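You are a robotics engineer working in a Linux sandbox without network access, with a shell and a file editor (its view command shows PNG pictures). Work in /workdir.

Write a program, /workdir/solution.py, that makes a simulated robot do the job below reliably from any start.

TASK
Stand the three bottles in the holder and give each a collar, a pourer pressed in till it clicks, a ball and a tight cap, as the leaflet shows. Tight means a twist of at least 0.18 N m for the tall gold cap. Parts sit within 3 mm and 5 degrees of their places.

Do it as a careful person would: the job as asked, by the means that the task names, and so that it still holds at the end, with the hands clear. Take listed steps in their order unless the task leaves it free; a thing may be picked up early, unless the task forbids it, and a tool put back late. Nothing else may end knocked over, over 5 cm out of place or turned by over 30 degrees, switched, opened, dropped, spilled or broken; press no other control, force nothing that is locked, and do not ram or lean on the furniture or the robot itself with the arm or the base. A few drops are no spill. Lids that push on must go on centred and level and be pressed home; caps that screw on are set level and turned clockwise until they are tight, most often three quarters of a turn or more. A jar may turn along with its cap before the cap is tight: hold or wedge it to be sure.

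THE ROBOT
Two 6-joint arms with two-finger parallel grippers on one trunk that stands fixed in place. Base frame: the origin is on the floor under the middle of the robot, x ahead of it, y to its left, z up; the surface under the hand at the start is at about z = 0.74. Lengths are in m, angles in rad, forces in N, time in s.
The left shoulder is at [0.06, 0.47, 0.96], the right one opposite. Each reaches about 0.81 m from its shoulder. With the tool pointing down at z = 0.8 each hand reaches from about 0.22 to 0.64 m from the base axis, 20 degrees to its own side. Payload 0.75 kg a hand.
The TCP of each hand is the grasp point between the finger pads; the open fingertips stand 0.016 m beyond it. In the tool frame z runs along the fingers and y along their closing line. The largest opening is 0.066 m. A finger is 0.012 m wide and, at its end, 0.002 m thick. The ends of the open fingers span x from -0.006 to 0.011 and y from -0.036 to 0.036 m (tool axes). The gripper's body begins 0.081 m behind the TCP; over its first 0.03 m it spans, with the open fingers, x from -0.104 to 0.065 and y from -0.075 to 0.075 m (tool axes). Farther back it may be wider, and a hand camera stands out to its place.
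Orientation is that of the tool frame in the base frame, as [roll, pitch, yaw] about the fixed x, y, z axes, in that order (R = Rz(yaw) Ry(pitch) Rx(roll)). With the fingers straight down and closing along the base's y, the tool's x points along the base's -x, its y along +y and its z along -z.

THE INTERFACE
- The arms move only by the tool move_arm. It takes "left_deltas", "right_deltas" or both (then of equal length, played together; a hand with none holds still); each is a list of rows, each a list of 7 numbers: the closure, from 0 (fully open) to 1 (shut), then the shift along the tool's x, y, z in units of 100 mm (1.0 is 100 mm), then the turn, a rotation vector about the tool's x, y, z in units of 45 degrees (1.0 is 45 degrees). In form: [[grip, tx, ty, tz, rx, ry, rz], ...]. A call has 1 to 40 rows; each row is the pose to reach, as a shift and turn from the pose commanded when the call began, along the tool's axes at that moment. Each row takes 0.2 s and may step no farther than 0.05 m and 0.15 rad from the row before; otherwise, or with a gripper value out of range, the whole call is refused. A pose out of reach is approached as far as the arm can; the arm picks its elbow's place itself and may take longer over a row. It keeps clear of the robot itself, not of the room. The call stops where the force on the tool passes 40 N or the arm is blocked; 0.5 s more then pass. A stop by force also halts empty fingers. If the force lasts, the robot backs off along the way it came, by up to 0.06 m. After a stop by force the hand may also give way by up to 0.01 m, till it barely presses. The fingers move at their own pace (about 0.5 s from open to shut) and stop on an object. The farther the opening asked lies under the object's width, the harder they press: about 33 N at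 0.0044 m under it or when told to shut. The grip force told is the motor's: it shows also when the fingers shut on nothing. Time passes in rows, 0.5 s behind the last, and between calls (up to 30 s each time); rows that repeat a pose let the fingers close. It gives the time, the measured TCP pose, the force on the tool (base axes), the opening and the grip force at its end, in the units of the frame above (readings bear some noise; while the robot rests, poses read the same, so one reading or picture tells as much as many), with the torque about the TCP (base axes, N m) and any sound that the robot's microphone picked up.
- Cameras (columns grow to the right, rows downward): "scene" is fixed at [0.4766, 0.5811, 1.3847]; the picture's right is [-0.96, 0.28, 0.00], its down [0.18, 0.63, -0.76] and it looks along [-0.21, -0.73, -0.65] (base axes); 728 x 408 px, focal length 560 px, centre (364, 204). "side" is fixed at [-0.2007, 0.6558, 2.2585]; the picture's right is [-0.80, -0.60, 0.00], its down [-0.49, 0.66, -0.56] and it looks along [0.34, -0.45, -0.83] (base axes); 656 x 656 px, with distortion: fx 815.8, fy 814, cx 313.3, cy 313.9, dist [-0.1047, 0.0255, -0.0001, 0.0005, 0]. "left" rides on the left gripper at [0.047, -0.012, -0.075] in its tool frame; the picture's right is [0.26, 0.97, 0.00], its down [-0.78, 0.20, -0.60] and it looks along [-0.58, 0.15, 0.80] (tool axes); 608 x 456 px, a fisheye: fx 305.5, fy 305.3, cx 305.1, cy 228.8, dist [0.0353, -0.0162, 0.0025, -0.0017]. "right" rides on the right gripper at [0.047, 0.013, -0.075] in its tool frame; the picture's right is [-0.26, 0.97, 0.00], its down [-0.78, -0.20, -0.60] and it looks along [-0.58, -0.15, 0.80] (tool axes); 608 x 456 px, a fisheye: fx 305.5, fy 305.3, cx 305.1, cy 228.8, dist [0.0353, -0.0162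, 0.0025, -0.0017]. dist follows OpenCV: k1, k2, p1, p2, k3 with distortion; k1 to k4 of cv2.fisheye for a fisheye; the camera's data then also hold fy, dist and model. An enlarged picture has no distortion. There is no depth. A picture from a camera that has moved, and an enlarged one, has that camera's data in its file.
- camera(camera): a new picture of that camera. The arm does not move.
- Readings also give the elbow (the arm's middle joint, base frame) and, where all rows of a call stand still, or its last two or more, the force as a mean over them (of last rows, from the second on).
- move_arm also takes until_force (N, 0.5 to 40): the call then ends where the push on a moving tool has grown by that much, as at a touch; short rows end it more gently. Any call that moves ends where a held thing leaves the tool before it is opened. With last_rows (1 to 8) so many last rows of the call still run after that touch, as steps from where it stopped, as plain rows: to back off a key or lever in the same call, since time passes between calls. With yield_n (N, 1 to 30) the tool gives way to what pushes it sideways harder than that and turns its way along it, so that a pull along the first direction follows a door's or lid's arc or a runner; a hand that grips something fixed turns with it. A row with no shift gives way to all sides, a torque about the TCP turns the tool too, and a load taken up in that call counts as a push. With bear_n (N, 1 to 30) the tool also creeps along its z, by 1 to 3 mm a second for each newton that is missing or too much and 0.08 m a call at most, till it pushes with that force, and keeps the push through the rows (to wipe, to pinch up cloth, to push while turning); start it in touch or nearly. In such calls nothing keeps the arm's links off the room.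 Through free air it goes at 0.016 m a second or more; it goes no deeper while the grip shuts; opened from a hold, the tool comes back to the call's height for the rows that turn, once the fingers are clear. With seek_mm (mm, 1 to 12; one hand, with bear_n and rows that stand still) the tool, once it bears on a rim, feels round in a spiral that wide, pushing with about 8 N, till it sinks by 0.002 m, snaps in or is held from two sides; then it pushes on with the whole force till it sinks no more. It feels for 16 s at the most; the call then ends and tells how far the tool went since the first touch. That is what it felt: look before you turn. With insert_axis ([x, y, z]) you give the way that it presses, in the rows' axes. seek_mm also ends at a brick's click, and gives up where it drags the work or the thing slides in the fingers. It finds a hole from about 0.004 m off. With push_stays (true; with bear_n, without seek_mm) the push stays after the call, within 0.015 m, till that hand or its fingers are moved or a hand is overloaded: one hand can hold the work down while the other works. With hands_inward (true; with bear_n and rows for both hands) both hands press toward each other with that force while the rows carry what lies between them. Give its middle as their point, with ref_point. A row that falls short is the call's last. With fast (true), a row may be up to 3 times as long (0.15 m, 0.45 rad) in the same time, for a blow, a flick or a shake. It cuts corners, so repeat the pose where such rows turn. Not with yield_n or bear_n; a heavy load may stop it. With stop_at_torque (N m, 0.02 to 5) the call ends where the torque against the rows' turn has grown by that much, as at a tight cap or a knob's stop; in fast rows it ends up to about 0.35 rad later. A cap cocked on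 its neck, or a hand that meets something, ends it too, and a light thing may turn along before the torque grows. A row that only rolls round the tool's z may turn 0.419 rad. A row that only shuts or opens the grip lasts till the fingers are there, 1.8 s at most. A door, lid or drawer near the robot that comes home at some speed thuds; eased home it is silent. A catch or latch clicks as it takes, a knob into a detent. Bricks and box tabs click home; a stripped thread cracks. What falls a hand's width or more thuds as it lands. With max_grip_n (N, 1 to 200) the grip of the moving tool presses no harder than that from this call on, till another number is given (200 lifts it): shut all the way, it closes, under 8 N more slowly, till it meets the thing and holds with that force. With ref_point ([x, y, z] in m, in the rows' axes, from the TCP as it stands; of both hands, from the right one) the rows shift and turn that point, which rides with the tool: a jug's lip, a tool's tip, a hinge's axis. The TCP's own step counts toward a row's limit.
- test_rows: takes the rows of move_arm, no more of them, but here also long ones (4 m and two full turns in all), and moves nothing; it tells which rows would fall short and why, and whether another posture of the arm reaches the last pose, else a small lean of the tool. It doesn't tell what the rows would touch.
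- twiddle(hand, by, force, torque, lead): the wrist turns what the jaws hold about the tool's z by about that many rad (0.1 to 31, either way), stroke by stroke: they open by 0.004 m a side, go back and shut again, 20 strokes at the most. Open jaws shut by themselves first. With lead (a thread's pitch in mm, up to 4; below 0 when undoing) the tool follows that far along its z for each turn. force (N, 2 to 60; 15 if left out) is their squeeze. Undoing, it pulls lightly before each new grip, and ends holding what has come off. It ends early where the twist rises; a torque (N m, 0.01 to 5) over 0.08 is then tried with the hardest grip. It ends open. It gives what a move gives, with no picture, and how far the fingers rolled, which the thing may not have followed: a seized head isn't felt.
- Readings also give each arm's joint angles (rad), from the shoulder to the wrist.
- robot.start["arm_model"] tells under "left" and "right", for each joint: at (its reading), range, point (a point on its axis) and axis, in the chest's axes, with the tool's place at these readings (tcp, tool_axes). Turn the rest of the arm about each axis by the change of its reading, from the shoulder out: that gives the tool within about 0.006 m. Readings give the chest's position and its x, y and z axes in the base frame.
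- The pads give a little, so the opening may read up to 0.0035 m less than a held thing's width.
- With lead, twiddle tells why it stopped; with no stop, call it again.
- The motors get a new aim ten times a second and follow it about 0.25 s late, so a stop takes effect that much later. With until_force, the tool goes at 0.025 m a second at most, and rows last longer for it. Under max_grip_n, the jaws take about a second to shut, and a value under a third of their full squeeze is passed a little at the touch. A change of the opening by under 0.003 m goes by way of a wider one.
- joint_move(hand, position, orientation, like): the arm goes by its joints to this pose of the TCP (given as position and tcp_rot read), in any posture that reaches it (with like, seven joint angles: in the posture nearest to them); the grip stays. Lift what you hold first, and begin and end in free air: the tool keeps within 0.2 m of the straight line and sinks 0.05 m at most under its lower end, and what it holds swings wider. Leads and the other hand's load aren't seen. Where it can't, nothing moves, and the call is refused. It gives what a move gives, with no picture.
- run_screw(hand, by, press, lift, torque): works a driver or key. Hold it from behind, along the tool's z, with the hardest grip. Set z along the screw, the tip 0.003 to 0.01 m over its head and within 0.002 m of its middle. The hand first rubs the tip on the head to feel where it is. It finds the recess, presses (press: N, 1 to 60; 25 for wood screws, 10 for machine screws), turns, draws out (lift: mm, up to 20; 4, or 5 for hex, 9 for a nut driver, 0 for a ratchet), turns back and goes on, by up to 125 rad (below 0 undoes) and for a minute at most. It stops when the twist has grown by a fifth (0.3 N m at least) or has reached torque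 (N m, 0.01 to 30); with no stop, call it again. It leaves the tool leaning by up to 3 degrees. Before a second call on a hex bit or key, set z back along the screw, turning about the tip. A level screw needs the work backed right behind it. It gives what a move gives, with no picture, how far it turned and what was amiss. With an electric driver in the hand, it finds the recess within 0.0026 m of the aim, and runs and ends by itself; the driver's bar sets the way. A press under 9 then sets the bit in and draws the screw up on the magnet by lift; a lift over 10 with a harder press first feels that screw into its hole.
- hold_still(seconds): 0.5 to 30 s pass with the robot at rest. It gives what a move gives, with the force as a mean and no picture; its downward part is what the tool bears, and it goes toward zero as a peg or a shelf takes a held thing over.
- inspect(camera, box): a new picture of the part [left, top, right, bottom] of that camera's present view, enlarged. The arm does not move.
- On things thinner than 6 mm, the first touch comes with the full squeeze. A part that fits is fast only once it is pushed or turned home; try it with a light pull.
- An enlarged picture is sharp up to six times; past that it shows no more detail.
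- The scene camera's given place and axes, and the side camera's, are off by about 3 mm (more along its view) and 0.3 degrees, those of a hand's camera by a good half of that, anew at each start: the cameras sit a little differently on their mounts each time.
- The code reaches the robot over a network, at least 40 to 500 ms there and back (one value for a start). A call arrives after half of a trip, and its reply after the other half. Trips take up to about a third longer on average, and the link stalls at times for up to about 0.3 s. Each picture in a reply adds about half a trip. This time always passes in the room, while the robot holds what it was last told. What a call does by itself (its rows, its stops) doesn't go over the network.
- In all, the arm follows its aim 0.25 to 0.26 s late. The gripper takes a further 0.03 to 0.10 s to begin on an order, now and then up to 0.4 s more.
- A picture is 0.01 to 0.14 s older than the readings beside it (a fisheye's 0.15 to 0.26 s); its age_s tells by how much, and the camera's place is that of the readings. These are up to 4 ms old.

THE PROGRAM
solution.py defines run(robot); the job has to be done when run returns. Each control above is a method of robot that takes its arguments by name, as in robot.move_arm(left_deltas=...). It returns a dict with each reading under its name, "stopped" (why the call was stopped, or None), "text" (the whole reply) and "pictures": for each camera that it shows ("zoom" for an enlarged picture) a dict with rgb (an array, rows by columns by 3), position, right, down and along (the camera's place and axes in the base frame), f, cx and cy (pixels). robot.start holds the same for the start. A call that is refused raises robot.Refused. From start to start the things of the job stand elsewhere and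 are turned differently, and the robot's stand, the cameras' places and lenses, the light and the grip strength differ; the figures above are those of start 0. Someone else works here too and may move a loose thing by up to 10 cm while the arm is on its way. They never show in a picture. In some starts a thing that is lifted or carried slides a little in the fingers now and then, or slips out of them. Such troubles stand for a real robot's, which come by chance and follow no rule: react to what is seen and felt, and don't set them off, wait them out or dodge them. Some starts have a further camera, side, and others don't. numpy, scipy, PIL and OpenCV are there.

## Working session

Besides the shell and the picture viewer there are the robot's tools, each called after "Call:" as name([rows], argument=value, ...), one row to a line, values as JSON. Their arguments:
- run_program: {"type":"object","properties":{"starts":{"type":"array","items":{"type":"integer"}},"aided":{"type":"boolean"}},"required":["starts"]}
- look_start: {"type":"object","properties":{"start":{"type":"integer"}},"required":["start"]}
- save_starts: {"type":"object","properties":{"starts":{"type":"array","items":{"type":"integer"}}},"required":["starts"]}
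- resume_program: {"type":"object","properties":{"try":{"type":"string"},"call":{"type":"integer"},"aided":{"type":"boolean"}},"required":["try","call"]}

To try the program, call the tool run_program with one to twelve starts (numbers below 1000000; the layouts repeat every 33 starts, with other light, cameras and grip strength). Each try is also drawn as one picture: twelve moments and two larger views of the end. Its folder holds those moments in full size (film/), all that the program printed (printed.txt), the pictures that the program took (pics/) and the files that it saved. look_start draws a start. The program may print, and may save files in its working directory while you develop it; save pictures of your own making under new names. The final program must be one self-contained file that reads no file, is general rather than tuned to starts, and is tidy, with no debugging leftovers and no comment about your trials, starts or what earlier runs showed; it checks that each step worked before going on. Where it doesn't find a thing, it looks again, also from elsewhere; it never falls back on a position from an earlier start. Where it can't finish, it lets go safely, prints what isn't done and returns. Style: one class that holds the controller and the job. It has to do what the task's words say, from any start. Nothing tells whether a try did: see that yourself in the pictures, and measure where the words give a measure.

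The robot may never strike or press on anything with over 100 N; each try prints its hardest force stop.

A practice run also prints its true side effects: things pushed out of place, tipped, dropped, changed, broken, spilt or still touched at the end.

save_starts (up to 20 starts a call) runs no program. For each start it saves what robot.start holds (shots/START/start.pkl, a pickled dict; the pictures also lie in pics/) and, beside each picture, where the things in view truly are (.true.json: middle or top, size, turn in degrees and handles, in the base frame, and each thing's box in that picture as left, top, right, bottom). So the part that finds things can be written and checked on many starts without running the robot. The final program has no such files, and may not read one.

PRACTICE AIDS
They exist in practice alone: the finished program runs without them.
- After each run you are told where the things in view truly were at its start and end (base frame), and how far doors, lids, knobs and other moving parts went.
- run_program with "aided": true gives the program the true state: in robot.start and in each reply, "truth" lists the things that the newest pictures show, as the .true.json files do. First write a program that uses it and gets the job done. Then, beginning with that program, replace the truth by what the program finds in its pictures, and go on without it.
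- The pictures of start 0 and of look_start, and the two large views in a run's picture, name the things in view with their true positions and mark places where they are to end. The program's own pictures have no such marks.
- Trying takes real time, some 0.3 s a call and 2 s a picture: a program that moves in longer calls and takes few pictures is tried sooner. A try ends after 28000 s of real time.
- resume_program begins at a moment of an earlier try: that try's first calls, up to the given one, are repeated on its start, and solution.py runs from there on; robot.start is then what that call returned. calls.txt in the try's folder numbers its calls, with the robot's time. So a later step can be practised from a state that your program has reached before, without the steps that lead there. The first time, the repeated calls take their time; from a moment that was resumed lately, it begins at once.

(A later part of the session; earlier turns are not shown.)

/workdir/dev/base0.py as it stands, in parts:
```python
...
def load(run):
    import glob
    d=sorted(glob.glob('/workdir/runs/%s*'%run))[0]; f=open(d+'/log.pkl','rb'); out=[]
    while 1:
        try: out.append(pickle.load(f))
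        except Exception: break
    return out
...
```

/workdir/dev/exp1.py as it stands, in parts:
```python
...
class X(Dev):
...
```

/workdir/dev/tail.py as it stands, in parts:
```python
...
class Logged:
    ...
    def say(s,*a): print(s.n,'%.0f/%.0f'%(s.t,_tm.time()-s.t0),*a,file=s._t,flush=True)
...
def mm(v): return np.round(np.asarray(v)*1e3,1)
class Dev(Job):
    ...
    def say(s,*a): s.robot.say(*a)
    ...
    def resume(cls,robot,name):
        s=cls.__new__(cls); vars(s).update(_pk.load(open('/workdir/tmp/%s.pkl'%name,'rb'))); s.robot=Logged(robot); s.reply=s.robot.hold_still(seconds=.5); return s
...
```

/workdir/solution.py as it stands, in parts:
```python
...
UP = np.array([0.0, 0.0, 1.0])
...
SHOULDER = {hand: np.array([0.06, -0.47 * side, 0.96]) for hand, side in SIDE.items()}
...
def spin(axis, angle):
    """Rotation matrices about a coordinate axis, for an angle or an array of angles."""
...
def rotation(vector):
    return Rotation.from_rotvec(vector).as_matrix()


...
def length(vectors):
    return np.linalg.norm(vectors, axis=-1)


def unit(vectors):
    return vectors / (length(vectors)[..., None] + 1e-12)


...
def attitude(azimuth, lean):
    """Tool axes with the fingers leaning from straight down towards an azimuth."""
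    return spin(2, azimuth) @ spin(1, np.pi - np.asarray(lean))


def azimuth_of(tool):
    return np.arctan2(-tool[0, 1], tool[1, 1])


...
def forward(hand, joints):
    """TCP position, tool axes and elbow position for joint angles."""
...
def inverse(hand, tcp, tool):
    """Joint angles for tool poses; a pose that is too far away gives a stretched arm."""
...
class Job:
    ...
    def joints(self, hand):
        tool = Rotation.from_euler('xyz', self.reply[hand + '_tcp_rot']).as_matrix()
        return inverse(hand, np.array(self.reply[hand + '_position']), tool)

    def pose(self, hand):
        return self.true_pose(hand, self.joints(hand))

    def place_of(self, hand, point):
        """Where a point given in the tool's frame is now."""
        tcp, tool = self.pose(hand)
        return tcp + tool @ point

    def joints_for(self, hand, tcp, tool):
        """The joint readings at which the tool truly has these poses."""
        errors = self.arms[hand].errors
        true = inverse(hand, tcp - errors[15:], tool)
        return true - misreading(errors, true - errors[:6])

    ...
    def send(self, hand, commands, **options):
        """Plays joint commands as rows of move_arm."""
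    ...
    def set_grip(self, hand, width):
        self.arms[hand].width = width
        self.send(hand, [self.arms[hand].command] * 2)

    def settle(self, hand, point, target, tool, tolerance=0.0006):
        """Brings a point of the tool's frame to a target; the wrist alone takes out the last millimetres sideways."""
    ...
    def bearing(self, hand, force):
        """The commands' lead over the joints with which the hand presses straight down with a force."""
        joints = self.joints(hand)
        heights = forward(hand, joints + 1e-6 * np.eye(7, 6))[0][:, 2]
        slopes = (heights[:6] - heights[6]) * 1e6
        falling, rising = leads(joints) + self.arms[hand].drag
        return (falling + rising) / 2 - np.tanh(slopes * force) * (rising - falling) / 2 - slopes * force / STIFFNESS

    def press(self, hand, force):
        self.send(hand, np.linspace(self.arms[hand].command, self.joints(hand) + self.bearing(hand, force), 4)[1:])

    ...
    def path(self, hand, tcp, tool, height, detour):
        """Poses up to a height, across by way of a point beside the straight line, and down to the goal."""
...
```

```bash
cd /workdir; tail -4 runs/014_start0/calls.txt; python - <<'E'
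import sys; sys.path.insert(0,'dev')
from tools import *
st=pickle.load(open('tmp/cap.pkl','rb')); p,R,_=forward('right',st['arms']['right'].command)
for n,name,kw,r in load('014'):
    if name=='move_arm' and n<=44:
        w=np.array(kw['right_deltas'][-1]); p,R=p+R@w[1:4]/10,R@rotation(w[4:]*np.pi/4)
st['arms']['right'].command=inverse('right',p,R); print(st['arms']['right'].command); pickle.dump(st,open('tmp/cap3.pkl','wb'))
E
cat > dev/exp2.py <<'E'
def run(robot):
    s=X.resume(robot,'cap3'); h='right'; arm=s.arms[h]; load=arm.load
    def tr():
        s.robot.camera(camera='scene'); T={t['name'][-3:]:t for t in s.robot.truth if t['name'][-3:] in('cap','tle') and length(np.array(t['centre'][:2])-s.base[:2])<.03}
        return 'bottle',T['tle']['yaw'],'tilt',T['tle']['tilt'],T['tle']['centre'],'rel',(T['tle']['yaw']-T['cap']['yaw'])%360
    def grab():
        nonlocal centre,tool,q0,last
        tcp,tool=s.pose(h); centre=tcp+tool@load.foot; centre[:2]=s.base[:2]; q0=s.joints(h)[5]; last=0
    centre=tool=q0=last=0; grab()
    def turn(a,f,look=True):
        nonlocal last
        b=s.bearing(h,f); centre[2]=s.place_of(h,load.foot)[2]; b[5]=0
        Rs=spin(2,-np.linspace(last,a,int(abs(a-last)/.07)+2)[1:])@tool; last=a
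        s.send(h,s.joints_for(h,centre-Rs@load.foot,Rs)+b)
        s.say('turn',a,f,'got %.3f lag %.3f'%(s.joints(h)[5]-q0,arm.command[5]-s.joints(h)[5]),mm(s.place_of(h,load.foot)-s.base),s.reply[h+'_wrist_torque'][2],s.reply[h+'_contact_force'][2],s.reply[h+'_gripper_width'],*tr())
    for a,f in [(.3,3),(.5,3),(.65,3),(.8,3),(.95,3),(1.1,3),(1.25,7),(1.4,7),(1.55,11),(1.7,11),(1.85,15),(2.0,15)]: turn(a,f)
E
cat src/*.py dev/tail.py dev/exp1.py dev/exp2.py > solution.py
```

```text
194 277.1 s move_arm
195 277.2 s camera
196 338.8 s twiddle
197 338.9 s camera
[ 0.828  0.411  1.537 -0.016  1.232  0.874]
```

Call:
resume_program(try="014_start0", call=195, aided=true)

```text
start 0: the program ran to its end; ended at 295 s after 25 calls; force stops 0; side effects: cl cap is still touched; picture: runs/015_start0/film.png
truly, at the start (base frame, m): small red bottle middle [0.509, 0.172, 0.815], turned -25.0 degrees; neck collar middle [0.317, -0.258, 0.746], turned -42.0 degrees; valve ball middle [0.437, -0.194, 0.746], turned -162.0 degrees; small red bottle middle [0.238, 0.017, 0.815], turned -108.0 degrees; neck collar middle [0.39, -0.504, 0.746], turned -143.0 degrees; valve ball middle [0.515, 0.039, 0.746], turned 129.0 degrees; small red bottle middle [0.447, 0.079, 0.815], turned 71.0 degrees; neck collar middle [0.45, -0.406, 0.746], turned 27.0 degrees; valve ball middle [0.553, -0.107, 0.746], turned -100.0 degrees; pourer middle [0.257, -0.144, 0.753], turned 143.0 degrees; tall gold cap middle [0.565, -0.413, 0.759], turned 127.0 degrees; pourer middle [0.525, -0.317, 0.753], turned -3.0 degrees; tall gold cap middle [0.42, -0.304, 0.759], turned -87.0 degrees; pourer middle [0.409, -0.252, 0.753], turned -12.0 degrees; tall gold cap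 middle [0.263, -0.347, 0.759], turned 118.0 degrees; ball rest middle [0.485, -0.08, 0.744], turned -90.0 degrees
truly, at the end (base frame, m): small red bottle middle [0.509, 0.172, 0.815], turned -25.0 degrees; neck collar middle [0.317, -0.258, 0.746], turned -42.0 degrees; small red bottle middle [0.36, -0.142, 0.821], turned -159.0 degrees; neck collar middle [0.39, -0.504, 0.746], turned -143.0 degrees; valve ball middle [0.515, 0.039, 0.746], turned 129.0 degrees; small red bottle middle [0.447, 0.079, 0.815], turned 71.0 degrees; neck collar middle [0.36, -0.142, 0.872], turned 33.0 degrees; valve ball middle [0.553, -0.107, 0.746], turned -100.0 degrees; pourer middle [0.257, -0.144, 0.753], turned 143.0 degrees; tall gold cap middle [0.565, -0.413, 0.759], turned 127.0 degrees; pourer middle [0.525, -0.317, 0.753], turned -3.0 degrees; tall gold cap middle [0.36, -0.142, 0.898], turned 79.0 degrees; tall gold cap middle [0.263, -0.347, 0.759], turned 118.0 degrees; ball rest middle [0.485, -0.08, 0.744], turned -90.0 degrees; leaflet middle [0.697, -0.035, 0.873], turned -94.0 degrees
```

```bash
cd /workdir; grep -v -e follow -e settle $(ls -d runs/* | tail -1)/trace.txt
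```

```text
3 280/10 turn 0.3 3 got 0.280 lag 0.010 [ -1.8   1.5 139.8] 0.1 6.7 0.0339 bottle -159.0 tilt 1 [0.361, -0.141, 0.821] rel 15.0
5 281/15 turn 0.5 3 got 0.485 lag 0.002 [ -1.2   2.2 139.7] 0.04 11.0 0.0339 bottle -159.0 tilt 1 [0.361, -0.141, 0.821] rel 27.0
7 283/21 turn 0.65 3 got 0.625 lag 0.010 [ -1.2   2.1 139.6] 0.09 11.1 0.0339 bottle -159.0 tilt 1 [0.361, -0.141, 0.821] rel 35.0
9 284/26 turn 0.8 3 got 0.778 lag 0.005 [ -0.7   2.5 139.5] 0.03 13.4 0.0339 bottle -159.0 tilt 1 [0.361, -0.141, 0.821] rel 44.0
11 285/31 turn 0.95 3 got 0.922 lag 0.010 [ -0.9   2.4 139.1] 0.1 11.4 0.0339 bottle -159.0 tilt 1 [0.361, -0.141, 0.821] rel 52.0
13 287/36 turn 1.1 3 got 1.073 lag 0.009 [ -0.4   2.7 139.1] 0.1 10.9 0.0339 bottle -159.0 tilt 1 [0.361, -0.141, 0.821] rel 61.0
15 288/41 turn 1.25 7 got 1.229 lag 0.003 [ -1.2   2.4 138.6] 0.0 14.0 0.0339 bottle -159.0 tilt 0 [0.36, -0.141, 0.821] rel 70.0
17 289/46 turn 1.4 7 got 1.378 lag 0.004 [ -1.5   2.6 138.4] 0.0 13.8 0.0339 bottle -159.0 tilt 0 [0.36, -0.141, 0.821] rel 78.0
19 291/51 turn 1.55 11 got 1.525 lag 0.008 [ -1.7   1.9 137.3] 0.06 16.9 0.0339 bottle -159.0 tilt 0 [0.36, -0.142, 0.821] rel 87.0
21 292/56 turn 1.7 11 got 1.678 lag 0.007 [ -1.1   1.8 136.8] 0.06 18.1 0.0339 bottle -159.0 tilt 0 [0.36, -0.142, 0.821] rel 96.0
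23 294/61 turn 1.85 15 got 1.828 lag 0.008 [ -1.1   0.1 131.7] 0.05 18.0 0.0336 bottle -159.0 tilt 0 [0.36, -0.142, 0.821] rel 110.0
25 295/66 turn 2.0 15 got 1.969 lag 0.019 [ -0.6   0.5 130.2] 0.16 19.8 0.0333 bottle -159.0 tilt 0 [0.36, -0.142, 0.821] rel 122.0
```

```bash
cd /workdir; sed -i 's/    for a,f in \[(.3,3).*/    for a,f in [(1.9,3),(2.05,3),(2.2,3),(2.35,3),(2.5,3),(2.65,3),(2.8,3),(3,3),(3.2,3),(3.4,3),(3.6,6),(3.8,6),(4,6),(4.2,9),(4.4,9),(4.6,0),(4.8,-3)]: turn(a,f)/' dev/exp2.py; cat src/*.py dev/tail.py dev/exp1.py dev/exp2.py > solution.py
```

```text
(no output)
```

Call:
resume_program(try="014_start0", call=195, aided=true)

```text
start 0: the program crashed; ended at 288 s after 8 calls; force stops 0; side effects: cl cap is still touched; picture: runs/016_start0/film.png
truly, at the start (base frame, m): small red bottle middle [0.509, 0.172, 0.815], turned -25.0 degrees; neck collar middle [0.317, -0.258, 0.746], turned -42.0 degrees; valve ball middle [0.437, -0.194, 0.746], turned -162.0 degrees; small red bottle middle [0.238, 0.017, 0.815], turned -108.0 degrees; neck collar middle [0.39, -0.504, 0.746], turned -143.0 degrees; valve ball middle [0.515, 0.039, 0.746], turned 129.0 degrees; small red bottle middle [0.447, 0.079, 0.815], turned 71.0 degrees; neck collar middle [0.45, -0.406, 0.746], turned 27.0 degrees; valve ball middle [0.553, -0.107, 0.746], turned -100.0 degrees; pourer middle [0.257, -0.144, 0.753], turned 143.0 degrees; tall gold cap middle [0.565, -0.413, 0.759], turned 127.0 degrees; pourer middle [0.525, -0.317, 0.753], turned -3.0 degrees; tall gold cap middle [0.42, -0.304, 0.759], turned -87.0 degrees; pourer middle [0.409, -0.252, 0.753], turned -12.0 degrees; tall gold cap middle [0.263, -0.347, 0.759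], turned 118.0 degrees; ball rest middle [0.485, -0.08, 0.744], turned -90.0 degrees
truly, at the end (base frame, m): small red bottle middle [0.509, 0.172, 0.815], turned -25.0 degrees; neck collar middle [0.317, -0.258, 0.746], turned -42.0 degrees; small red bottle middle [0.361, -0.142, 0.821], turned -162.0 degrees; neck collar middle [0.39, -0.504, 0.746], turned -143.0 degrees; valve ball middle [0.515, 0.039, 0.746], turned 129.0 degrees; small red bottle middle [0.447, 0.079, 0.815], turned 71.0 degrees; neck collar middle [0.361, -0.142, 0.872], turned 30.0 degrees; valve ball middle [0.553, -0.107, 0.746], turned -100.0 degrees; pourer middle [0.257, -0.144, 0.753], turned 143.0 degrees; tall gold cap middle [0.565, -0.413, 0.759], turned 127.0 degrees; pourer middle [0.525, -0.317, 0.753], turned -3.0 degrees; tall gold cap middle [0.361, -0.142, 0.898], turned 76.0 degrees; tall gold cap middle [0.263, -0.347, 0.759], turned 118.0 degrees; ball rest middle [0.485, -0.08, 0.744], turned -90.0 degrees; leaflet middle [0.697, -0.035, 0.873], turned -94.0 degrees
Traceback (most recent call last):
  File "solution.py", line 914, in run
    for a,f in [(1.9,3),(2.05,3),(2.2,3),(2.35,3),(2.5,3),(2.65,3),(2.8,3),(3,3),(3.2,3),(3.4,3),(3.6,6),(3.8,6),(4,6),(4.2,9),(4.4,9),(4.6,0),(4.8,-3)]: turn(a,f)
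                                                                                                                                                          ~~~~^^^^^
  File "solution.py", line 912, in turn
    s.send(h,s.joints_for(h,centre-Rs@load.foot,Rs)+b)
    ~~~~~~^^^^^^^^^^^^^^^^^^^^^^^^^^^^^^^^^^^^^^^^^^^^
  File "solution.py", line 626, in send
    raise Setback('the %s arm was stopped: %s' % (hand, self.reply['stopped'] or 'out of reach'))
RuntimeError: the right arm was stopped: out of reach
```

```bash
cd /workdir; grep -v -e follow -e settle $(ls -d runs/* | tail -1)/trace.txt
```

```text
3 285/25 turn 1.9 3 got 1.872 lag 0.015 [  0.8   2.  138.7] 0.09 7.7 0.0339 bottle -159.0 tilt 1 [0.361, -0.142, 0.821] rel 107.0
5 286/31 turn 2.05 3 got 2.031 lag 0.008 [  0.8   2.2 138.4] 0.08 12.1 0.0339 bottle -159.0 tilt 0 [0.36, -0.142, 0.821] rel 116.0
7 287/37 turn 2.2 3 got 2.176 lag 0.016 [  1.4   1.7 138.3] 0.15 12.7 0.0339 bottle -162.0 tilt 0 [0.361, -0.142, 0.821] rel 121.0
8 288/40 TEXT move_arm right hand out of reach, approached as far as the arm can: row 2 (row 2: joint 6 at its end (1 is at the shoulder); short by 0.002 m and 0.087 rad)
```

```bash
cd /workdir; cat > dev/exp2.py <<'E'
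def run(robot):
    s=X.resume(robot,'cap3'); h='right'; arm=s.arms[h]; load=arm.load
    def tr():
        s.robot.camera(camera='scene'); T={t['name'][-3:]:t for t in s.robot.truth if t['name'][-3:] in('cap','tle') and length(np.array(t['centre'][:2])-s.base[:2])<.03}
        return 'bottle',T['tle']['yaw'],'tilt',T['tle']['tilt'],T['cap']['centre'],'rel',(T['tle']['yaw']-T['cap']['yaw'])%360
    tcp,tool=s.pose(h); tool=attitude(azimuth_of(tool),0); q0=s.joints(h)[5]; last=0; off=0; rad=unit((s.base-SHOULDER[h])*[1,1,0]); side=np.cross(UP,rad)
    def turn(a,f,o=0,step=.07):
        nonlocal last,off
        b=s.bearing(h,f); z=s.place_of(h,load.foot)[2]-s.base[2]; b[5]=0; n=int(abs(a-last)/step)+2
        T=rotation(np.outer(np.linspace(off,o,n)[1:]/.14,np.cross(UP,side))); Rs=T@spin(2,-np.linspace(last,a,n)[1:])@tool; last=a; off=o
        s.send(h,s.joints_for(h,s.base+T@(z*UP)-Rs@load.foot,Rs)+b)
        s.say('turn',a,f,o,'got %.3f lag %.3f'%(s.joints(h)[5]-q0,arm.command[5]-s.joints(h)[5]),mm(arm.command-s.joints(h))[[0,3]],mm(s.place_of(h,load.foot)-s.base),s.reply[h+'_wrist_torque'][2],s.reply[h+'_contact_force'][2],*tr())
    turn(1.95,2,step=.14); s.press(h,0); s.set_grip(h,.052); c=arm.command.copy(); c[5]-=5.5; s.send(h,np.linspace(arm.command,c,40)[1:]); tool=spin(2,5.5-1.95)@tool; last=0; s.settle(h,load.foot,s.base+.139*UP,tool); s.set_grip(h,0); q0=s.joints(h)[5]
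    for i,(f,o) in enumerate([(-3,0),(-3,0),(0,0),(3,0),(6,0),(9,0),(0,0),(0,.004),(0,.007),(0,.010),(0,.013),(0,.016),(0,.02),(0,.02),(0,.025),(0,.025)]): turn(round(.25*(i+1),2),f,o)
    turn(last-.03,0,0)
E
cat src/*.py dev/tail.py dev/exp1.py dev/exp2.py > solution.py
```

```text
(no output)
```

Call:
resume_program(try="014_start0", call=195, aided=true)

```text
start 0: the program ran to its end; ended at 323 s after 44 calls; force stops 0; side effects: cl cap is still touched; picture: runs/017_start0/film.png
truly, at the start (base frame, m): small red bottle middle [0.509, 0.172, 0.815], turned -25.0 degrees; neck collar middle [0.317, -0.258, 0.746], turned -42.0 degrees; valve ball middle [0.437, -0.194, 0.746], turned -162.0 degrees; small red bottle middle [0.238, 0.017, 0.815], turned -108.0 degrees; neck collar middle [0.39, -0.504, 0.746], turned -143.0 degrees; valve ball middle [0.515, 0.039, 0.746], turned 129.0 degrees; small red bottle middle [0.447, 0.079, 0.815], turned 71.0 degrees; neck collar middle [0.45, -0.406, 0.746], turned 27.0 degrees; valve ball middle [0.553, -0.107, 0.746], turned -100.0 degrees; pourer middle [0.257, -0.144, 0.753], turned 143.0 degrees; tall gold cap middle [0.565, -0.413, 0.759], turned 127.0 degrees; pourer middle [0.525, -0.317, 0.753], turned -3.0 degrees; tall gold cap middle [0.42, -0.304, 0.759], turned -87.0 degrees; pourer middle [0.409, -0.252, 0.753], turned -12.0 degrees; tall gold cap middle [0.263, -0.347, 0.759], turned 118.0 degrees; ball rest middle [0.485, -0.08, 0.744], turned -90.0 degrees
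truly, at the end (base frame, m): small red bottle middle [0.509, 0.172, 0.815], turned -25.0 degrees; neck collar middle [0.317, -0.258, 0.746], turned -42.0 degrees; small red bottle middle [0.361, -0.141, 0.827], turned -13.0 degrees; neck collar middle [0.39, -0.504, 0.746], turned -143.0 degrees; valve ball middle [0.515, 0.039, 0.746], turned 129.0 degrees; small red bottle middle [0.447, 0.079, 0.815], turned 71.0 degrees; neck collar middle [0.361, -0.141, 0.878], turned 179.0 degrees; valve ball middle [0.553, -0.107, 0.746], turned -100.0 degrees; pourer middle [0.257, -0.144, 0.753], turned 143.0 degrees; tall gold cap middle [0.565, -0.413, 0.759], turned 127.0 degrees; pourer middle [0.525, -0.317, 0.753], turned -3.0 degrees; tall gold cap middle [0.361, -0.14, 0.904], turned -135.0 degrees; tall gold cap middle [0.263, -0.347, 0.759], turned 118.0 degrees; ball rest middle [0.485, -0.08, 0.744], turned -90.0 degrees; leaflet middle [0.697, -0.035, 0.873], turned -94.0 degrees
```

```bash
cd /workdir; grep -v -e follow -e settle $(ls -d runs/* | tail -1)/trace.txt | sed 's/  */ /g'
```

```text
3 282/14 turn 1.95 2 0 got 1.942 lag 0.008 [-2.3 3.2] [ 1.2 2.3 138.5] 0.04 8.5 bottle -159.0 tilt 0 [0.361, -0.141, 0.899] rel 110.0
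12 298/45 turn 0.25 -3 0 got 0.244 lag 0.013 [0.3 1.4] [ 0.7 0.3 142.1] 0.05 -9.6 bottle -173.0 tilt 0 [0.361, -0.142, 0.901] rel 110.0
14 300/50 turn 0.5 -3 0 got 0.501 lag 0.008 [2.8 0.7] [ 1.5 -0.3 145. ] 0.02 -9.1 bottle 172.0 tilt 1 [0.362, -0.142, 0.905] rel 110.0
16 301/56 turn 0.75 0 0 got 0.758 lag 0.003 [2.5 2.8] [ 0.9 -1.1 146.5] 0.07 -4.6 bottle 158.0 tilt 1 [0.361, -0.143, 0.905] rel 110.0
18 303/62 turn 1.0 3 0 got 1.000 lag 0.011 [1.2 0.9] [ -1.1 -1.5 139.7] 0.08 -3.7 bottle 145.0 tilt 0 [0.36, -0.142, 0.899] rel 110.0
20 304/68 turn 1.25 6 0 got 1.250 lag 0.011 [1.2 1. ] [ -0.1 -0.2 139. ] 0.07 17.0 bottle 141.0 tilt 0 [0.361, -0.141, 0.898] rel 120.0
22 306/74 turn 1.5 9 0 got 1.496 lag 0.014 [0.1 2.4] [ -1. -0.7 139. ] 0.12 12.1 bottle 129.0 tilt 0 [0.36, -0.142, 0.898] rel 122.0
24 308/80 turn 1.75 0 0 got 1.747 lag 0.012 [-0.3 0.3] [ -0.9 -0.5 140.4] 0.07 -5.1 bottle 114.0 tilt 0 [0.36, -0.141, 0.9] rel 122.0
26 309/86 turn 2.0 0 0.004 got 2.035 lag 0.006 [ 3.7 -3.3] [ -3.3 1.3 142.1] -0.02 -2.6 bottle 99.0 tilt 1 [0.357, -0.139, 0.901] rel 121.0
28 311/91 turn 2.25 0 0.007 got 2.311 lag 0.002 [2.5 1. ] [ -5.5 2.9 142.4] 0.06 -2.8 bottle 85.0 tilt 3 [0.355, -0.137, 0.902] rel 122.0
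30 312/97 turn 2.5 0 0.01 got 2.577 lag 0.008 [2.4 0.3] [ -7.7 5.2 145.1] 0.03 -3.6 bottle 71.0 tilt 4 [0.353, -0.135, 0.904] rel 122.0
32 314/103 turn 2.75 0 0.013 got 2.850 lag 0.007 [ 4. -1.2] [ -9.5 7.6 147.4] 0.03 -3.6 bottle 56.0 tilt 5 [0.351, -0.133, 0.907] rel 121.0
34 316/109 turn 3.0 0 0.016 got 3.124 lag 0.005 [ 5.2 -0.8] [-11.2 9.8 149.3] 0.05 -4.5 bottle 42.0 tilt 6 [0.349, -0.13, 0.908] rel 122.0
36 317/115 turn 3.25 0 0.02 got 3.400 lag 0.009 [ 6.7 -0.2] [-14. 12.2 150. ] 0.06 -2.0 bottle 28.0 tilt 8 [0.346, -0.128, 0.909] rel 122.0
38 319/120 turn 3.5 0 0.02 got 3.650 lag 0.007 [3.7 3.5] [-14.4 12.6 151.1] 0.06 -3.6 bottle 14.0 tilt 8 [0.346, -0.127, 0.91] rel 122.0
40 320/125 turn 3.75 0 0.025 got 3.934 lag 0.012 [ 9.9 -0.5] [-16.9 15.2 151.8] 0.07 -3.0 bottle 0.0 tilt 10 [0.343, -0.124, 0.911] rel 123.0
42 322/131 turn 4.0 0 0.025 got 4.189 lag 0.007 [6.9 0.9] [-17.4 16.5 151.2] -0.02 -0.4 bottle -15.0 tilt 10 [0.342, -0.123, 0.91] rel 122.0
44 323/136 turn 3.97 0 0 got 3.966 lag -0.005 [-5.5 4.2] [ -1.1 1.6 145.2] 0.01 -2.3 bottle -13.0 tilt 1 [0.361, -0.14, 0.904] rel 122.0
```

```bash
cd /workdir && ls && wc -l src/*.py dev/*.py && cat src/a_head.py
```

```text
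dev
pics
runs
shots
solution.py
src
start0
tmp
  323 src/a_head.py
   97 src/b_see.py
  149 src/c_job.py
  220 src/d_move.py
    4 src/z_run.py
   94 dev/base0.py
   14 dev/ed.py
   51 dev/exp1.py
   15 dev/exp2.py
   54 dev/tail.py
   31 dev/tools.py
  108 dev/vis0.py
 1160 total
"""Stands three bottles in their holder and fits each with a collar, a pourer, a ball and a cap.

Everything is found with the hand cameras, by fitting the known outlines of the parts to the edges in the
pictures. The same sightings calibrate the arms. Lengths are in m, except in the profiles (mm).
"""
from functools import lru_cache
from itertools import product
from types import SimpleNamespace as Record

import cv2
import numpy as np
from scipy.spatial.transform import Rotation

TABLE = 0.74
UP = np.array([0.0, 0.0, 1.0])
EYE = np.eye(3)
MAP_CELL = 0.006
MAP = np.stack(np.broadcast_arrays(np.arange(0.05, 0.95, MAP_CELL), np.arange(-0.85, 0.7, MAP_CELL)[:, None], TABLE), -1)

# The arms: link lengths, joint limits and the stiffness of the joints (N m/rad).
SIDE = {'left': -1, 'right': 1}
SHOULDER = {hand: np.array([0.06, -0.47 * side, 0.96]) for hand, side in SIDE.items()}
UPPER_ARM, FOREARM, WRIST, CRANK = 0.305853, 0.3, 0.1998, 0.195953
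JOINT_LOW = np.array([-1.6, -1.3, CRANK + 0.28, -2.2, 0.3, -2.95])
JOINT_HIGH = np.array([1.6, 1.18, 2.75, 2.2, 2.13, 2.95])
STIFFNESS = np.array([43.0, 265.0, 227.0, 10.4, 37.1, 10.4])
OPENING = 0.066
LEANS = np.radians([0, 8, 16, 24, 32, 40, -10, -20])
AZIMUTHS = np.radians(np.arange(0, 360, 10))
# How large an arm's errors may be: joint offsets, sag, shift and turn of the camera, shift of the shoulder.
ERROR_SIZES = np.repeat([0.02, 0.05, 0.015, 0.0002, 0.003, 0.005], 3)
PINCH = np.array([0.004, 0.0, 0.012])

# Sections of the round parts, counter-clockwise: radius, height, edge (1 sharp, 0 rounded, -1 not visible).
PROFILES = {
    'ring': (((30, 0, 1), (37, 0, 1), (37, 24, 1), (32.9, 24, 1), (30, 16, 0)),),
    'bottle': (((0, 0, 0), (29.5, 0, 1), (29.5, 108, 0), (21, 118.5, 0), (13.5, 120.8, 1), (0, 120.8, 0)),
               ((9.5, 120.8, -1), (13.5, 120.8, -1), (13.5, 150, 1), (9.5, 150, 1))),
    'collar': (((15.5, 0, -1), (20, 0, 1), (20, 9, 0), (18, 13, 1), (14, 13, 1), (14, 1.5, 0)),),
    'pourer': (((0, 0, 0), (7.65, 0, 1), (9.15, 2.5, 0), (9.15, 12, -1), (13, 12, 1), (13, 14.5, 1),
                (11, 14.5, -1), (11, 27, 1), (8.95, 27, 1), (7.15, 23, 0), (7.15, 14.5, -1), (0, 14.5, 0)),),
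    'cap': (((0, 0, 0), (17.5, 0, 1), (17.5, 36.5, 0), (16.5, 38.5, 1), (0, 38.5, 0)),),
}
RADIUS = {'ring': 0.037, 'bottle': 0.0295, 'collar': 0.02, 'pourer': 0.013, 'ball': 0.0065, 'cap': 0.0175}
HEIGHT = {'ring': 0.024, 'bottle': 0.15, 'collar': 0.013, 'pourer': 0.027, 'ball': 0.013, 'cap': 0.0385}
GRIP_WIDTH = {'bottle': 0.027, 'collar': 0.04, 'pourer': 0.022, 'ball': 0.013, 'cap': 0.035}
GRIP_HEIGHT = {'ring': 0.02, 'bottle': 0.131, 'collar': 0.0075, 'pourer': 0.021, 'ball': 0.007, 'cap': 0.02}
PLATE, RING_PITCH = 0.006, 0.092

# Recognition: height and radii of the rims seen from above, least share of colour, least share of matched outline.
RIMS = {'ring': (0.024, (0.033, 0.037)), 'bottle': (0.108, (0.0295,)), 'collar': (0.012, (0.014, 0.0195)),
        'pourer': (0.027, (0.0085, 0.0115)), 'ball': (0.0065, ()), 'cap': (0.0375, (0.017,))}
COLOUR_SHARE = {'ring': 0.4, 'bottle': 0.35, 'collar': 0.12, 'pourer': 0.4, 'ball': 0.5, 'cap': 0.5}
GOOD_FIT = {'ring': 0.3, 'bottle': 0.3, 'collar': 0.3, 'pourer': 0.3, 'ball': 0.2, 'cap': 0.3}

# A step that did not work; the job looks again and repeats it.
Setback = RuntimeError


def spin(axis, angle):
    """Rotation matrices about a coordinate axis, for an angle or an array of angles."""
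    cos, sin, j, k = np.cos(angle), np.sin(angle), (axis + 1) % 3, (axis + 2) % 3
    rot = np.zeros(np.shape(angle) + (3, 3))
    rot[..., axis, axis] = 1
    rot[..., j, j], rot[..., j, k], rot[..., k, j], rot[..., k, k] = cos, -sin, sin, cos
    return rot


def rotation(vector):
    return Rotation.from_rotvec(vector).as_matrix()


def rotvec(matrix):
    return Rotation.from_matrix(matrix).as_rotvec()


def length(vectors):
    return np.linalg.norm(vectors, axis=-1)


def unit(vectors):
    return vectors / (length(vectors)[..., None] + 1e-12)


def swing(source, target):
    """The smallest rotation that takes one unit vector to another."""
    normal = np.cross(source, target) + [1e-9, 0, 0]
    return rotation(normal / length(normal) * np.arctan2(length(normal), source @ target))


def attitude(azimuth, lean):
    """Tool axes with the fingers leaning from straight down towards an azimuth."""
    return spin(2, azimuth) @ spin(1, np.pi - np.asarray(lean))


def azimuth_of(tool):
    return np.arctan2(-tool[0, 1], tool[1, 1])


def wrapped(angle):
    return (angle + np.pi) % (2 * np.pi) - np.pi


def forward(hand, joints):
    """TCP position, tool axes and elbow position for joint angles."""
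    side, q = SIDE[hand], np.moveaxis(joints, -1, 0)
    waist = spin(2, side * q[0])
    fore = waist @ spin(1, q[1] + q[2])
    tool = fore @ spin(2, side * q[3]) @ spin(1, q[4]) @ spin(2, side * q[5])
    elbow = SHOULDER[hand] + UPPER_ARM * (waist @ spin(1, q[1] + CRANK))[..., 2]
    return elbow + FOREARM * fore[..., 2] + WRIST * tool[..., 2], tool, elbow


def inverse(hand, tcp, tool):
    """Joint angles for tool poses; a pose that is too far away gives a stretched arm."""
    side = SIDE[hand]
    x, y, z = np.moveaxis(tcp - WRIST * tool[..., 2] - SHOULDER[hand], -1, 0)
    cos = (x * x + y * y + z * z - UPPER_ARM ** 2 - FOREARM ** 2) / (2 * UPPER_ARM * FOREARM)
    bend, waist = np.arccos(np.clip(cos, -1, 1)), np.arctan2(y, x)
    upper = np.arctan2(np.hypot(x, y), z) - np.arctan2(FOREARM * np.sin(bend), UPPER_ARM + FOREARM * np.cos(bend))
    rest = np.swapaxes(spin(2, waist) @ spin(1, upper + bend), -1, -2) @ tool
    return np.stack([side * waist, upper - CRANK, bend + CRANK, side * np.arctan2(rest[..., 1, 2], rest[..., 0, 2]),
                     np.arccos(np.clip(rest[..., 2, 2], -1, 1)),
                     side * np.arctan2(rest[..., 2, 1], -rest[..., 2, 0])], -1)


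def misreading(errors, joints):
    """How far the joints truly stand from their readings: six offsets and three terms of sag."""
    q = np.moveaxis(joints, -1, 0)
    hand = np.sin(q[1] + q[2]) * np.cos(q[4]) + np.cos(q[1] + q[2]) * np.cos(q[3]) * np.sin(q[4])
    fore = 0.24 * np.sin(q[1] + q[2]) + 0.05 * hand
    upper, none = 0.43 * np.sin(q[1] + CRANK) + fore, 0 * hand
    return errors[:6] + np.stack([none, errors[6] * upper, errors[7] * fore, none, errors[8] * 0.4 * hand, none], -1)


def leads(joints):
    """How far a command must lead each joint against sag and friction, to make it fall (row 0) or rise (row 1)."""
    out = np.sin(joints[1] + CRANK)
    return np.array([[-0.8, -26.6 - 26.3 * out, -11, -1, -2, -1], [1.4, -0.6 - 9 * out, -1.6, 1, 1.5, 1]]) / 1e3


def mounted(hand, errors, tcp, tool):
    """Position and axes (as rows) of a hand's camera; errors[9:15] tell how it sits on its mount."""
    side = SIDE[hand]
    place = np.array([0.047, 0.0125 * side, -0.0745]) + errors[9:12]
    axes = np.array([[-0.2558 * side, 0.96673, 0], [-0.77565, -0.20524 * side, -0.59686],
                     [-0.577, -0.15268 * side, 0.80234]]) @ rotation(errors[12:15]).T
    return tcp + tool @ place, axes @ np.swapaxes(tool, -1, -2)


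def project(view, points):
    """Pixel coordinates of points in a fisheye picture or an enlarged one."""
    x, y, z = np.moveaxis((points - view.eye) @ view.axes.T, -1, 0)
    if view.fisheye is None:
        scale = 1 / np.maximum(z, 1e-4)
    else:
        radius = np.hypot(x, y) + 1e-12
        angle = np.minimum(np.arctan2(radius, z), 1.5)
        scale = angle * np.polyval([*view.fisheye[::-1], 1], angle ** 2) / radius
    return np.stack([x * scale, y * scale], -1) * view.focal + view.centre


def lookup(image, pixels):
    """Nearest pixel values, with the border repeated outward."""
    return image[np.clip(pixels[..., 1], 0, image.shape[0] - 1).astype(int),
                 np.clip(pixels[..., 0], 0, image.shape[1] - 1).astype(int)]


def finger_points(width, depths):
    """Corners and side middles of both fingers' sections at distances behind their tips (tool frame)."""
    return np.array([(x, side * (width / 2 + y), 0.016 - d) for side in (-1, 1) for d in depths
                     for x in (-0.0008 - 0.346 * d, 0.004, 0.0089 + 0.208 * d)
                     for y in (0.095 * d, 0.0016 + 0.425 * d)]).reshape(2, -1, 3)


def gripper_points(width):
    """Points on the fingers and on those faces of the gripper, its rails and cameras that may meet something."""
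    blocks = [(np.linspace(-0.03, 0.065, 5), np.linspace(-0.03, 0.03, 3), [-0.072]),
              (np.linspace(-0.025, 0.025, 3), [-0.08, -0.055, 0.055, 0.08], [-0.078]),
              (np.linspace(-0.11, -0.055, 3), np.linspace(-0.025, 0.025, 3), [-0.085]),
              ([-0.02, 0.02], [-0.1, 0.1], [-0.11]),
              ([-0.12, 0.065], [-0.025, 0.025], [-0.11]),
              ([-0.04, 0.04], [-0.025, 0.025], [-0.14, -0.17, -0.2, -0.23])]
    fingers = finger_points(width, (0, 0.008, 0.016, 0.03, 0.045, 0.06, 0.075)).reshape(-1, 3)
    return np.concatenate([fingers] + [list(product(*block)) for block in blocks])


def finger_edges(width):
    """Points and tangents of the finger edges that the hand's camera sees against the background."""
    y = 0.4914 * width
    lines = np.array([[(-0.0008, y, 0.016), (0.0089, y, 0.016)], [(-0.0008, y, 0.016), (-0.0112, y + 0.00286, -0.014)],
                      [(0.0089, y + 0.0019, 0.016), (0.012, y + 0.0083, 0.001)]])
    first, last = np.concatenate([lines, lines * [1, -1, 1]]).swapaxes(0, 1)
    points = np.concatenate([first + share * (last - first) for share in np.linspace(0.1, 0.9, 24)])
    return points, np.tile(unit(last - first), (24, 1))


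@lru_cache(None)
def section(profile):
    """The inside of a profile as a picture with five pixels to the mm, and the height of its first row."""
    corners = np.array(profile, float)[:, :2]
    low = corners[:, 1].min() - 1
    solid = np.zeros((int((corners[:, 1].max() - low + 1) * 5), int(corners[:, 0].max() * 5 + 6)), np.uint8)
    cv2.fillPoly(solid, [np.round((corners - [0, low]) * 5).astype(np.int32)], 1)
    return cv2.erode(solid, np.ones((3, 3), np.uint8)), low


def hidden(profile, points, eye):
    """Which points a solid of revolution hides from the eye."""
    solid, low = section(profile)
    steps = np.linspace(0.1, 1, 50) ** 2 * np.hypot(2 * solid.shape[1], solid.shape[0]) / 5
    rays = points[:, None] * 1e3 + unit(eye - points)[:, None] * steps[:, None]
    cells = np.stack([np.hypot(rays[..., 0], rays[..., 1]), rays[..., 2] - low], -1) * 5 + 0.5
    return lookup(solid, cells).any(1)


def contours(profile, eye, count=96):
    """Points and tangents of the visible rims and flanks of a solid of revolution."""
    corners = np.array(profile, float)[:, :2] / 1e3
    sides = np.roll(corners, -1, 0) - corners
    normals = unit(sides[:, ::-1] * [1, -1])
    away, bearing = np.hypot(*eye[:2]) + 1e-9, np.arctan2(eye[1], eye[0])
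    angles = (np.arange(count) + 0.5) * 2 * np.pi / count
    spacing = 2 * np.pi * corners[:, 0].max() / count
    points, tangents = [], []
    for i, (radius, z) in enumerate(corners):
        if radius > 0 and profile[i][2] >= 0:
            below, above = (n[0] * (away * np.cos(angles) - radius) + n[1] * (eye[2] - z) > 0
                            for n in normals[[i - 1, i]])
            turns = spin(2, bearing + angles[below | above if profile[i][2] else below ^ above])
            points.append(turns @ [radius, 0, z])
            tangents.append(turns[..., 1])
        cos = (radius - normals[i, 1] * (eye[2] - z) / normals[i, 0]) / away if normals[i, 0] > 0.05 else 2
        steps = int(length(sides[i]) / spacing * away / length(eye))
        if abs(cos) < 1 and steps:
            along = np.insert(sides[i], 1, 0)
            flank = [radius, 0, z] + np.outer((np.arange(steps) + 0.5) / steps, along)
            for turn in spin(2, bearing + np.arccos(cos) * np.array([-1, 1])):
                points.append(flank @ turn.T)
                tangents.append(np.tile(turn @ unit(along), (steps, 1)))
    points, tangents = np.concatenate(points), np.concatenate(tangents)
    seen = ~hidden(profile, points, eye)
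    return points[seen], tangents[seen]


def outline(kind, eye):
    """Points and tangents of the edges that a part shows to an eye, all in the frame of the part's foot."""
    if kind == 'fingers':
        return finger_edges(OPENING)
    if kind == 'ball':
        turns = swing(UP, unit(eye - RADIUS[kind] * UP)) @ spin(2, np.arange(48) * np.pi / 24)
        return RADIUS[kind] * (turns[..., 0] + UP), turns[..., 1]
    return tuple(map(np.concatenate, zip(*(contours(profile, eye) for profile in PROFILES[kind]))))


def edge_peaks(view, pixels, normals, reach):
    """Offsets and strengths (0 to 1) of the picture's edges along lines through the given pixels."""
    steps = np.arange(-reach - 1, reach + 1.01, 0.5)
    lines = pixels[:, None] + steps[:, None] * normals[:, None] - 0.5
    across = (normals[:, ::-1] * [-1, 1])[:, None]
    colours = np.mean([cv2.remap(view.image, (lines + shift * across).astype(np.float32), None, cv2.INTER_CUBIC,
                                 borderMode=cv2.BORDER_REPLICATE) for shift in (-1.3, 0, 1.3)], 0)
    slope = length(colours[:, 2:] - colours[:, :-2])
    before, here, after = slope[:, :-2], slope[:, 1:-1], slope[:, 2:]
    peak = (here > before) & (here >= after)
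    offsets = steps[2:-2] + peak * 0.25 * (before - after) / np.minimum(before - 2 * here + after, -1e-6)
    skew = lookup(view.slant, lines[:, 2:-2] + 0.5) - np.arctan2(normals[:, 1], normals[:, 0])[:, None]
    return offsets, peak * here ** 2 / (here ** 2 + 9) * np.cos(skew) ** 10


def fit(view, kind, foot, axes=EYE, shift=(0.02, 0.02, 0.02), tilt=0.1, widths=(8, 4, 2, 1.2)):
    """Pulls a part's outline onto the picture's edges; shift and tilt tell how unsure the first guess is."""
    prior = np.diag(np.r_[shift, tilt, tilt, tilt] ** -2.0)
    moved = np.zeros(6)
    for width in widths:
        points, tangents = outline(kind, (view.eye - foot) @ axes)
        arms = points @ axes.T
        pixels = project(view, foot + arms)
        flow = np.stack([project(view, foot + arms + 1e-5 * step) - pixels for step in EYE], 1) * 1e5
        normals = unit(np.einsum('ni,nij->nj', tangents @ axes.T, flow))[:, ::-1] * [1, -1]
        slopes = np.einsum('nij,nj->ni', flow, normals)
        pivot = axes[:, 2] * GRIP_HEIGHT.get(kind, 0)
        slopes = np.hstack([slopes, np.cross(arms - pivot, slopes)])
        offsets, strengths = edge_peaks(view, pixels, normals, 2.5 * width)
        visible = lookup(view.free, pixels) > 0
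        step = np.zeros(6)
        for spread in width * np.linspace(1, 0.55, 8):
            votes = strengths * np.exp(-0.5 * ((offsets - (slopes @ step)[:, None]) / spread) ** 2)
            weights, targets = votes.max(1) * visible, offsets[np.arange(len(votes)), votes.argmax(1)]
            weighted = slopes.T * weights / (1 + spread ** 2)
            step = np.linalg.solve(weighted @ slopes + prior, weighted @ targets - prior @ moved)
        turn = rotation(step[3:])
        foot, axes, moved = foot + step[:3] + pivot - turn @ pivot, turn @ axes, moved + step
    return Record(kind=kind, foot=foot, axis=axes[:, 2], score=weights.sum() / max(visible.sum(), 1),
                  share=visible.mean(), doubt=np.linalg.inv(weighted @ slopes + prior),
                  pixels=pixels + normals * (slopes @ step)[:, None], weights=weights)


def grain(image):
    """Edge directions as complex numbers with doubled angle, of length 1 at strong edges."""
    across, down = cv2.Sobel(image, -1, 1, 0) / 8, cv2.Sobel(image, -1, 0, 1) / 8
    return ((across + 1j * down) ** 2).sum(2) / ((across ** 2 + down ** 2).sum(2) + 16)


def slide(view, kind, foot, axes, reach):
    """Moves a part across the line of sight, by up to reach, to where its outline matches the picture best."""
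    middle = foot + axes[:, 2] * 0.8 * HEIGHT[kind]
    plane = swing(UP, unit(middle - view.eye))[:, :2].T
    flow = (project(view, middle + 1e-3 * plane) - project(view, middle)) * 1e3
    shrink = max(1, int(length(flow).mean() * 0.0006))
    steps = int(reach * length(flow).mean() / shrink) + 1
    field = grain(cv2.resize(view.image, None, fx=1 / shrink, fy=1 / shrink, interpolation=cv2.INTER_AREA))
    rows, columns = field.shape
    field = np.pad(field * cv2.resize(view.free, (columns, rows)), 2 * steps)
    points, tangents = outline(kind, (view.eye - foot) @ axes)
    pixels = project(view, foot + points @ axes.T)
    courses = unit(project(view, foot + (points + 1e-4 * tangents) @ axes.T) - pixels) @ [1, -1j]
    score = np.zeros((2 * steps + 1, 2 * steps + 1))
    for (x, y), course in zip(np.floor(pixels / shrink).astype(int) + steps, courses):
        if 0 <= x < columns + 2 * steps and 0 <= y < rows + 2 * steps:
            score -= (field[y:y + 2 * steps + 1, x:x + 2 * steps + 1] * course ** 2).real
    best = np.array(np.unravel_index(score.argmax(), score.shape)[::-1])
    return foot + np.linalg.solve(flow.T, (best - steps) * shrink) @ plane
```

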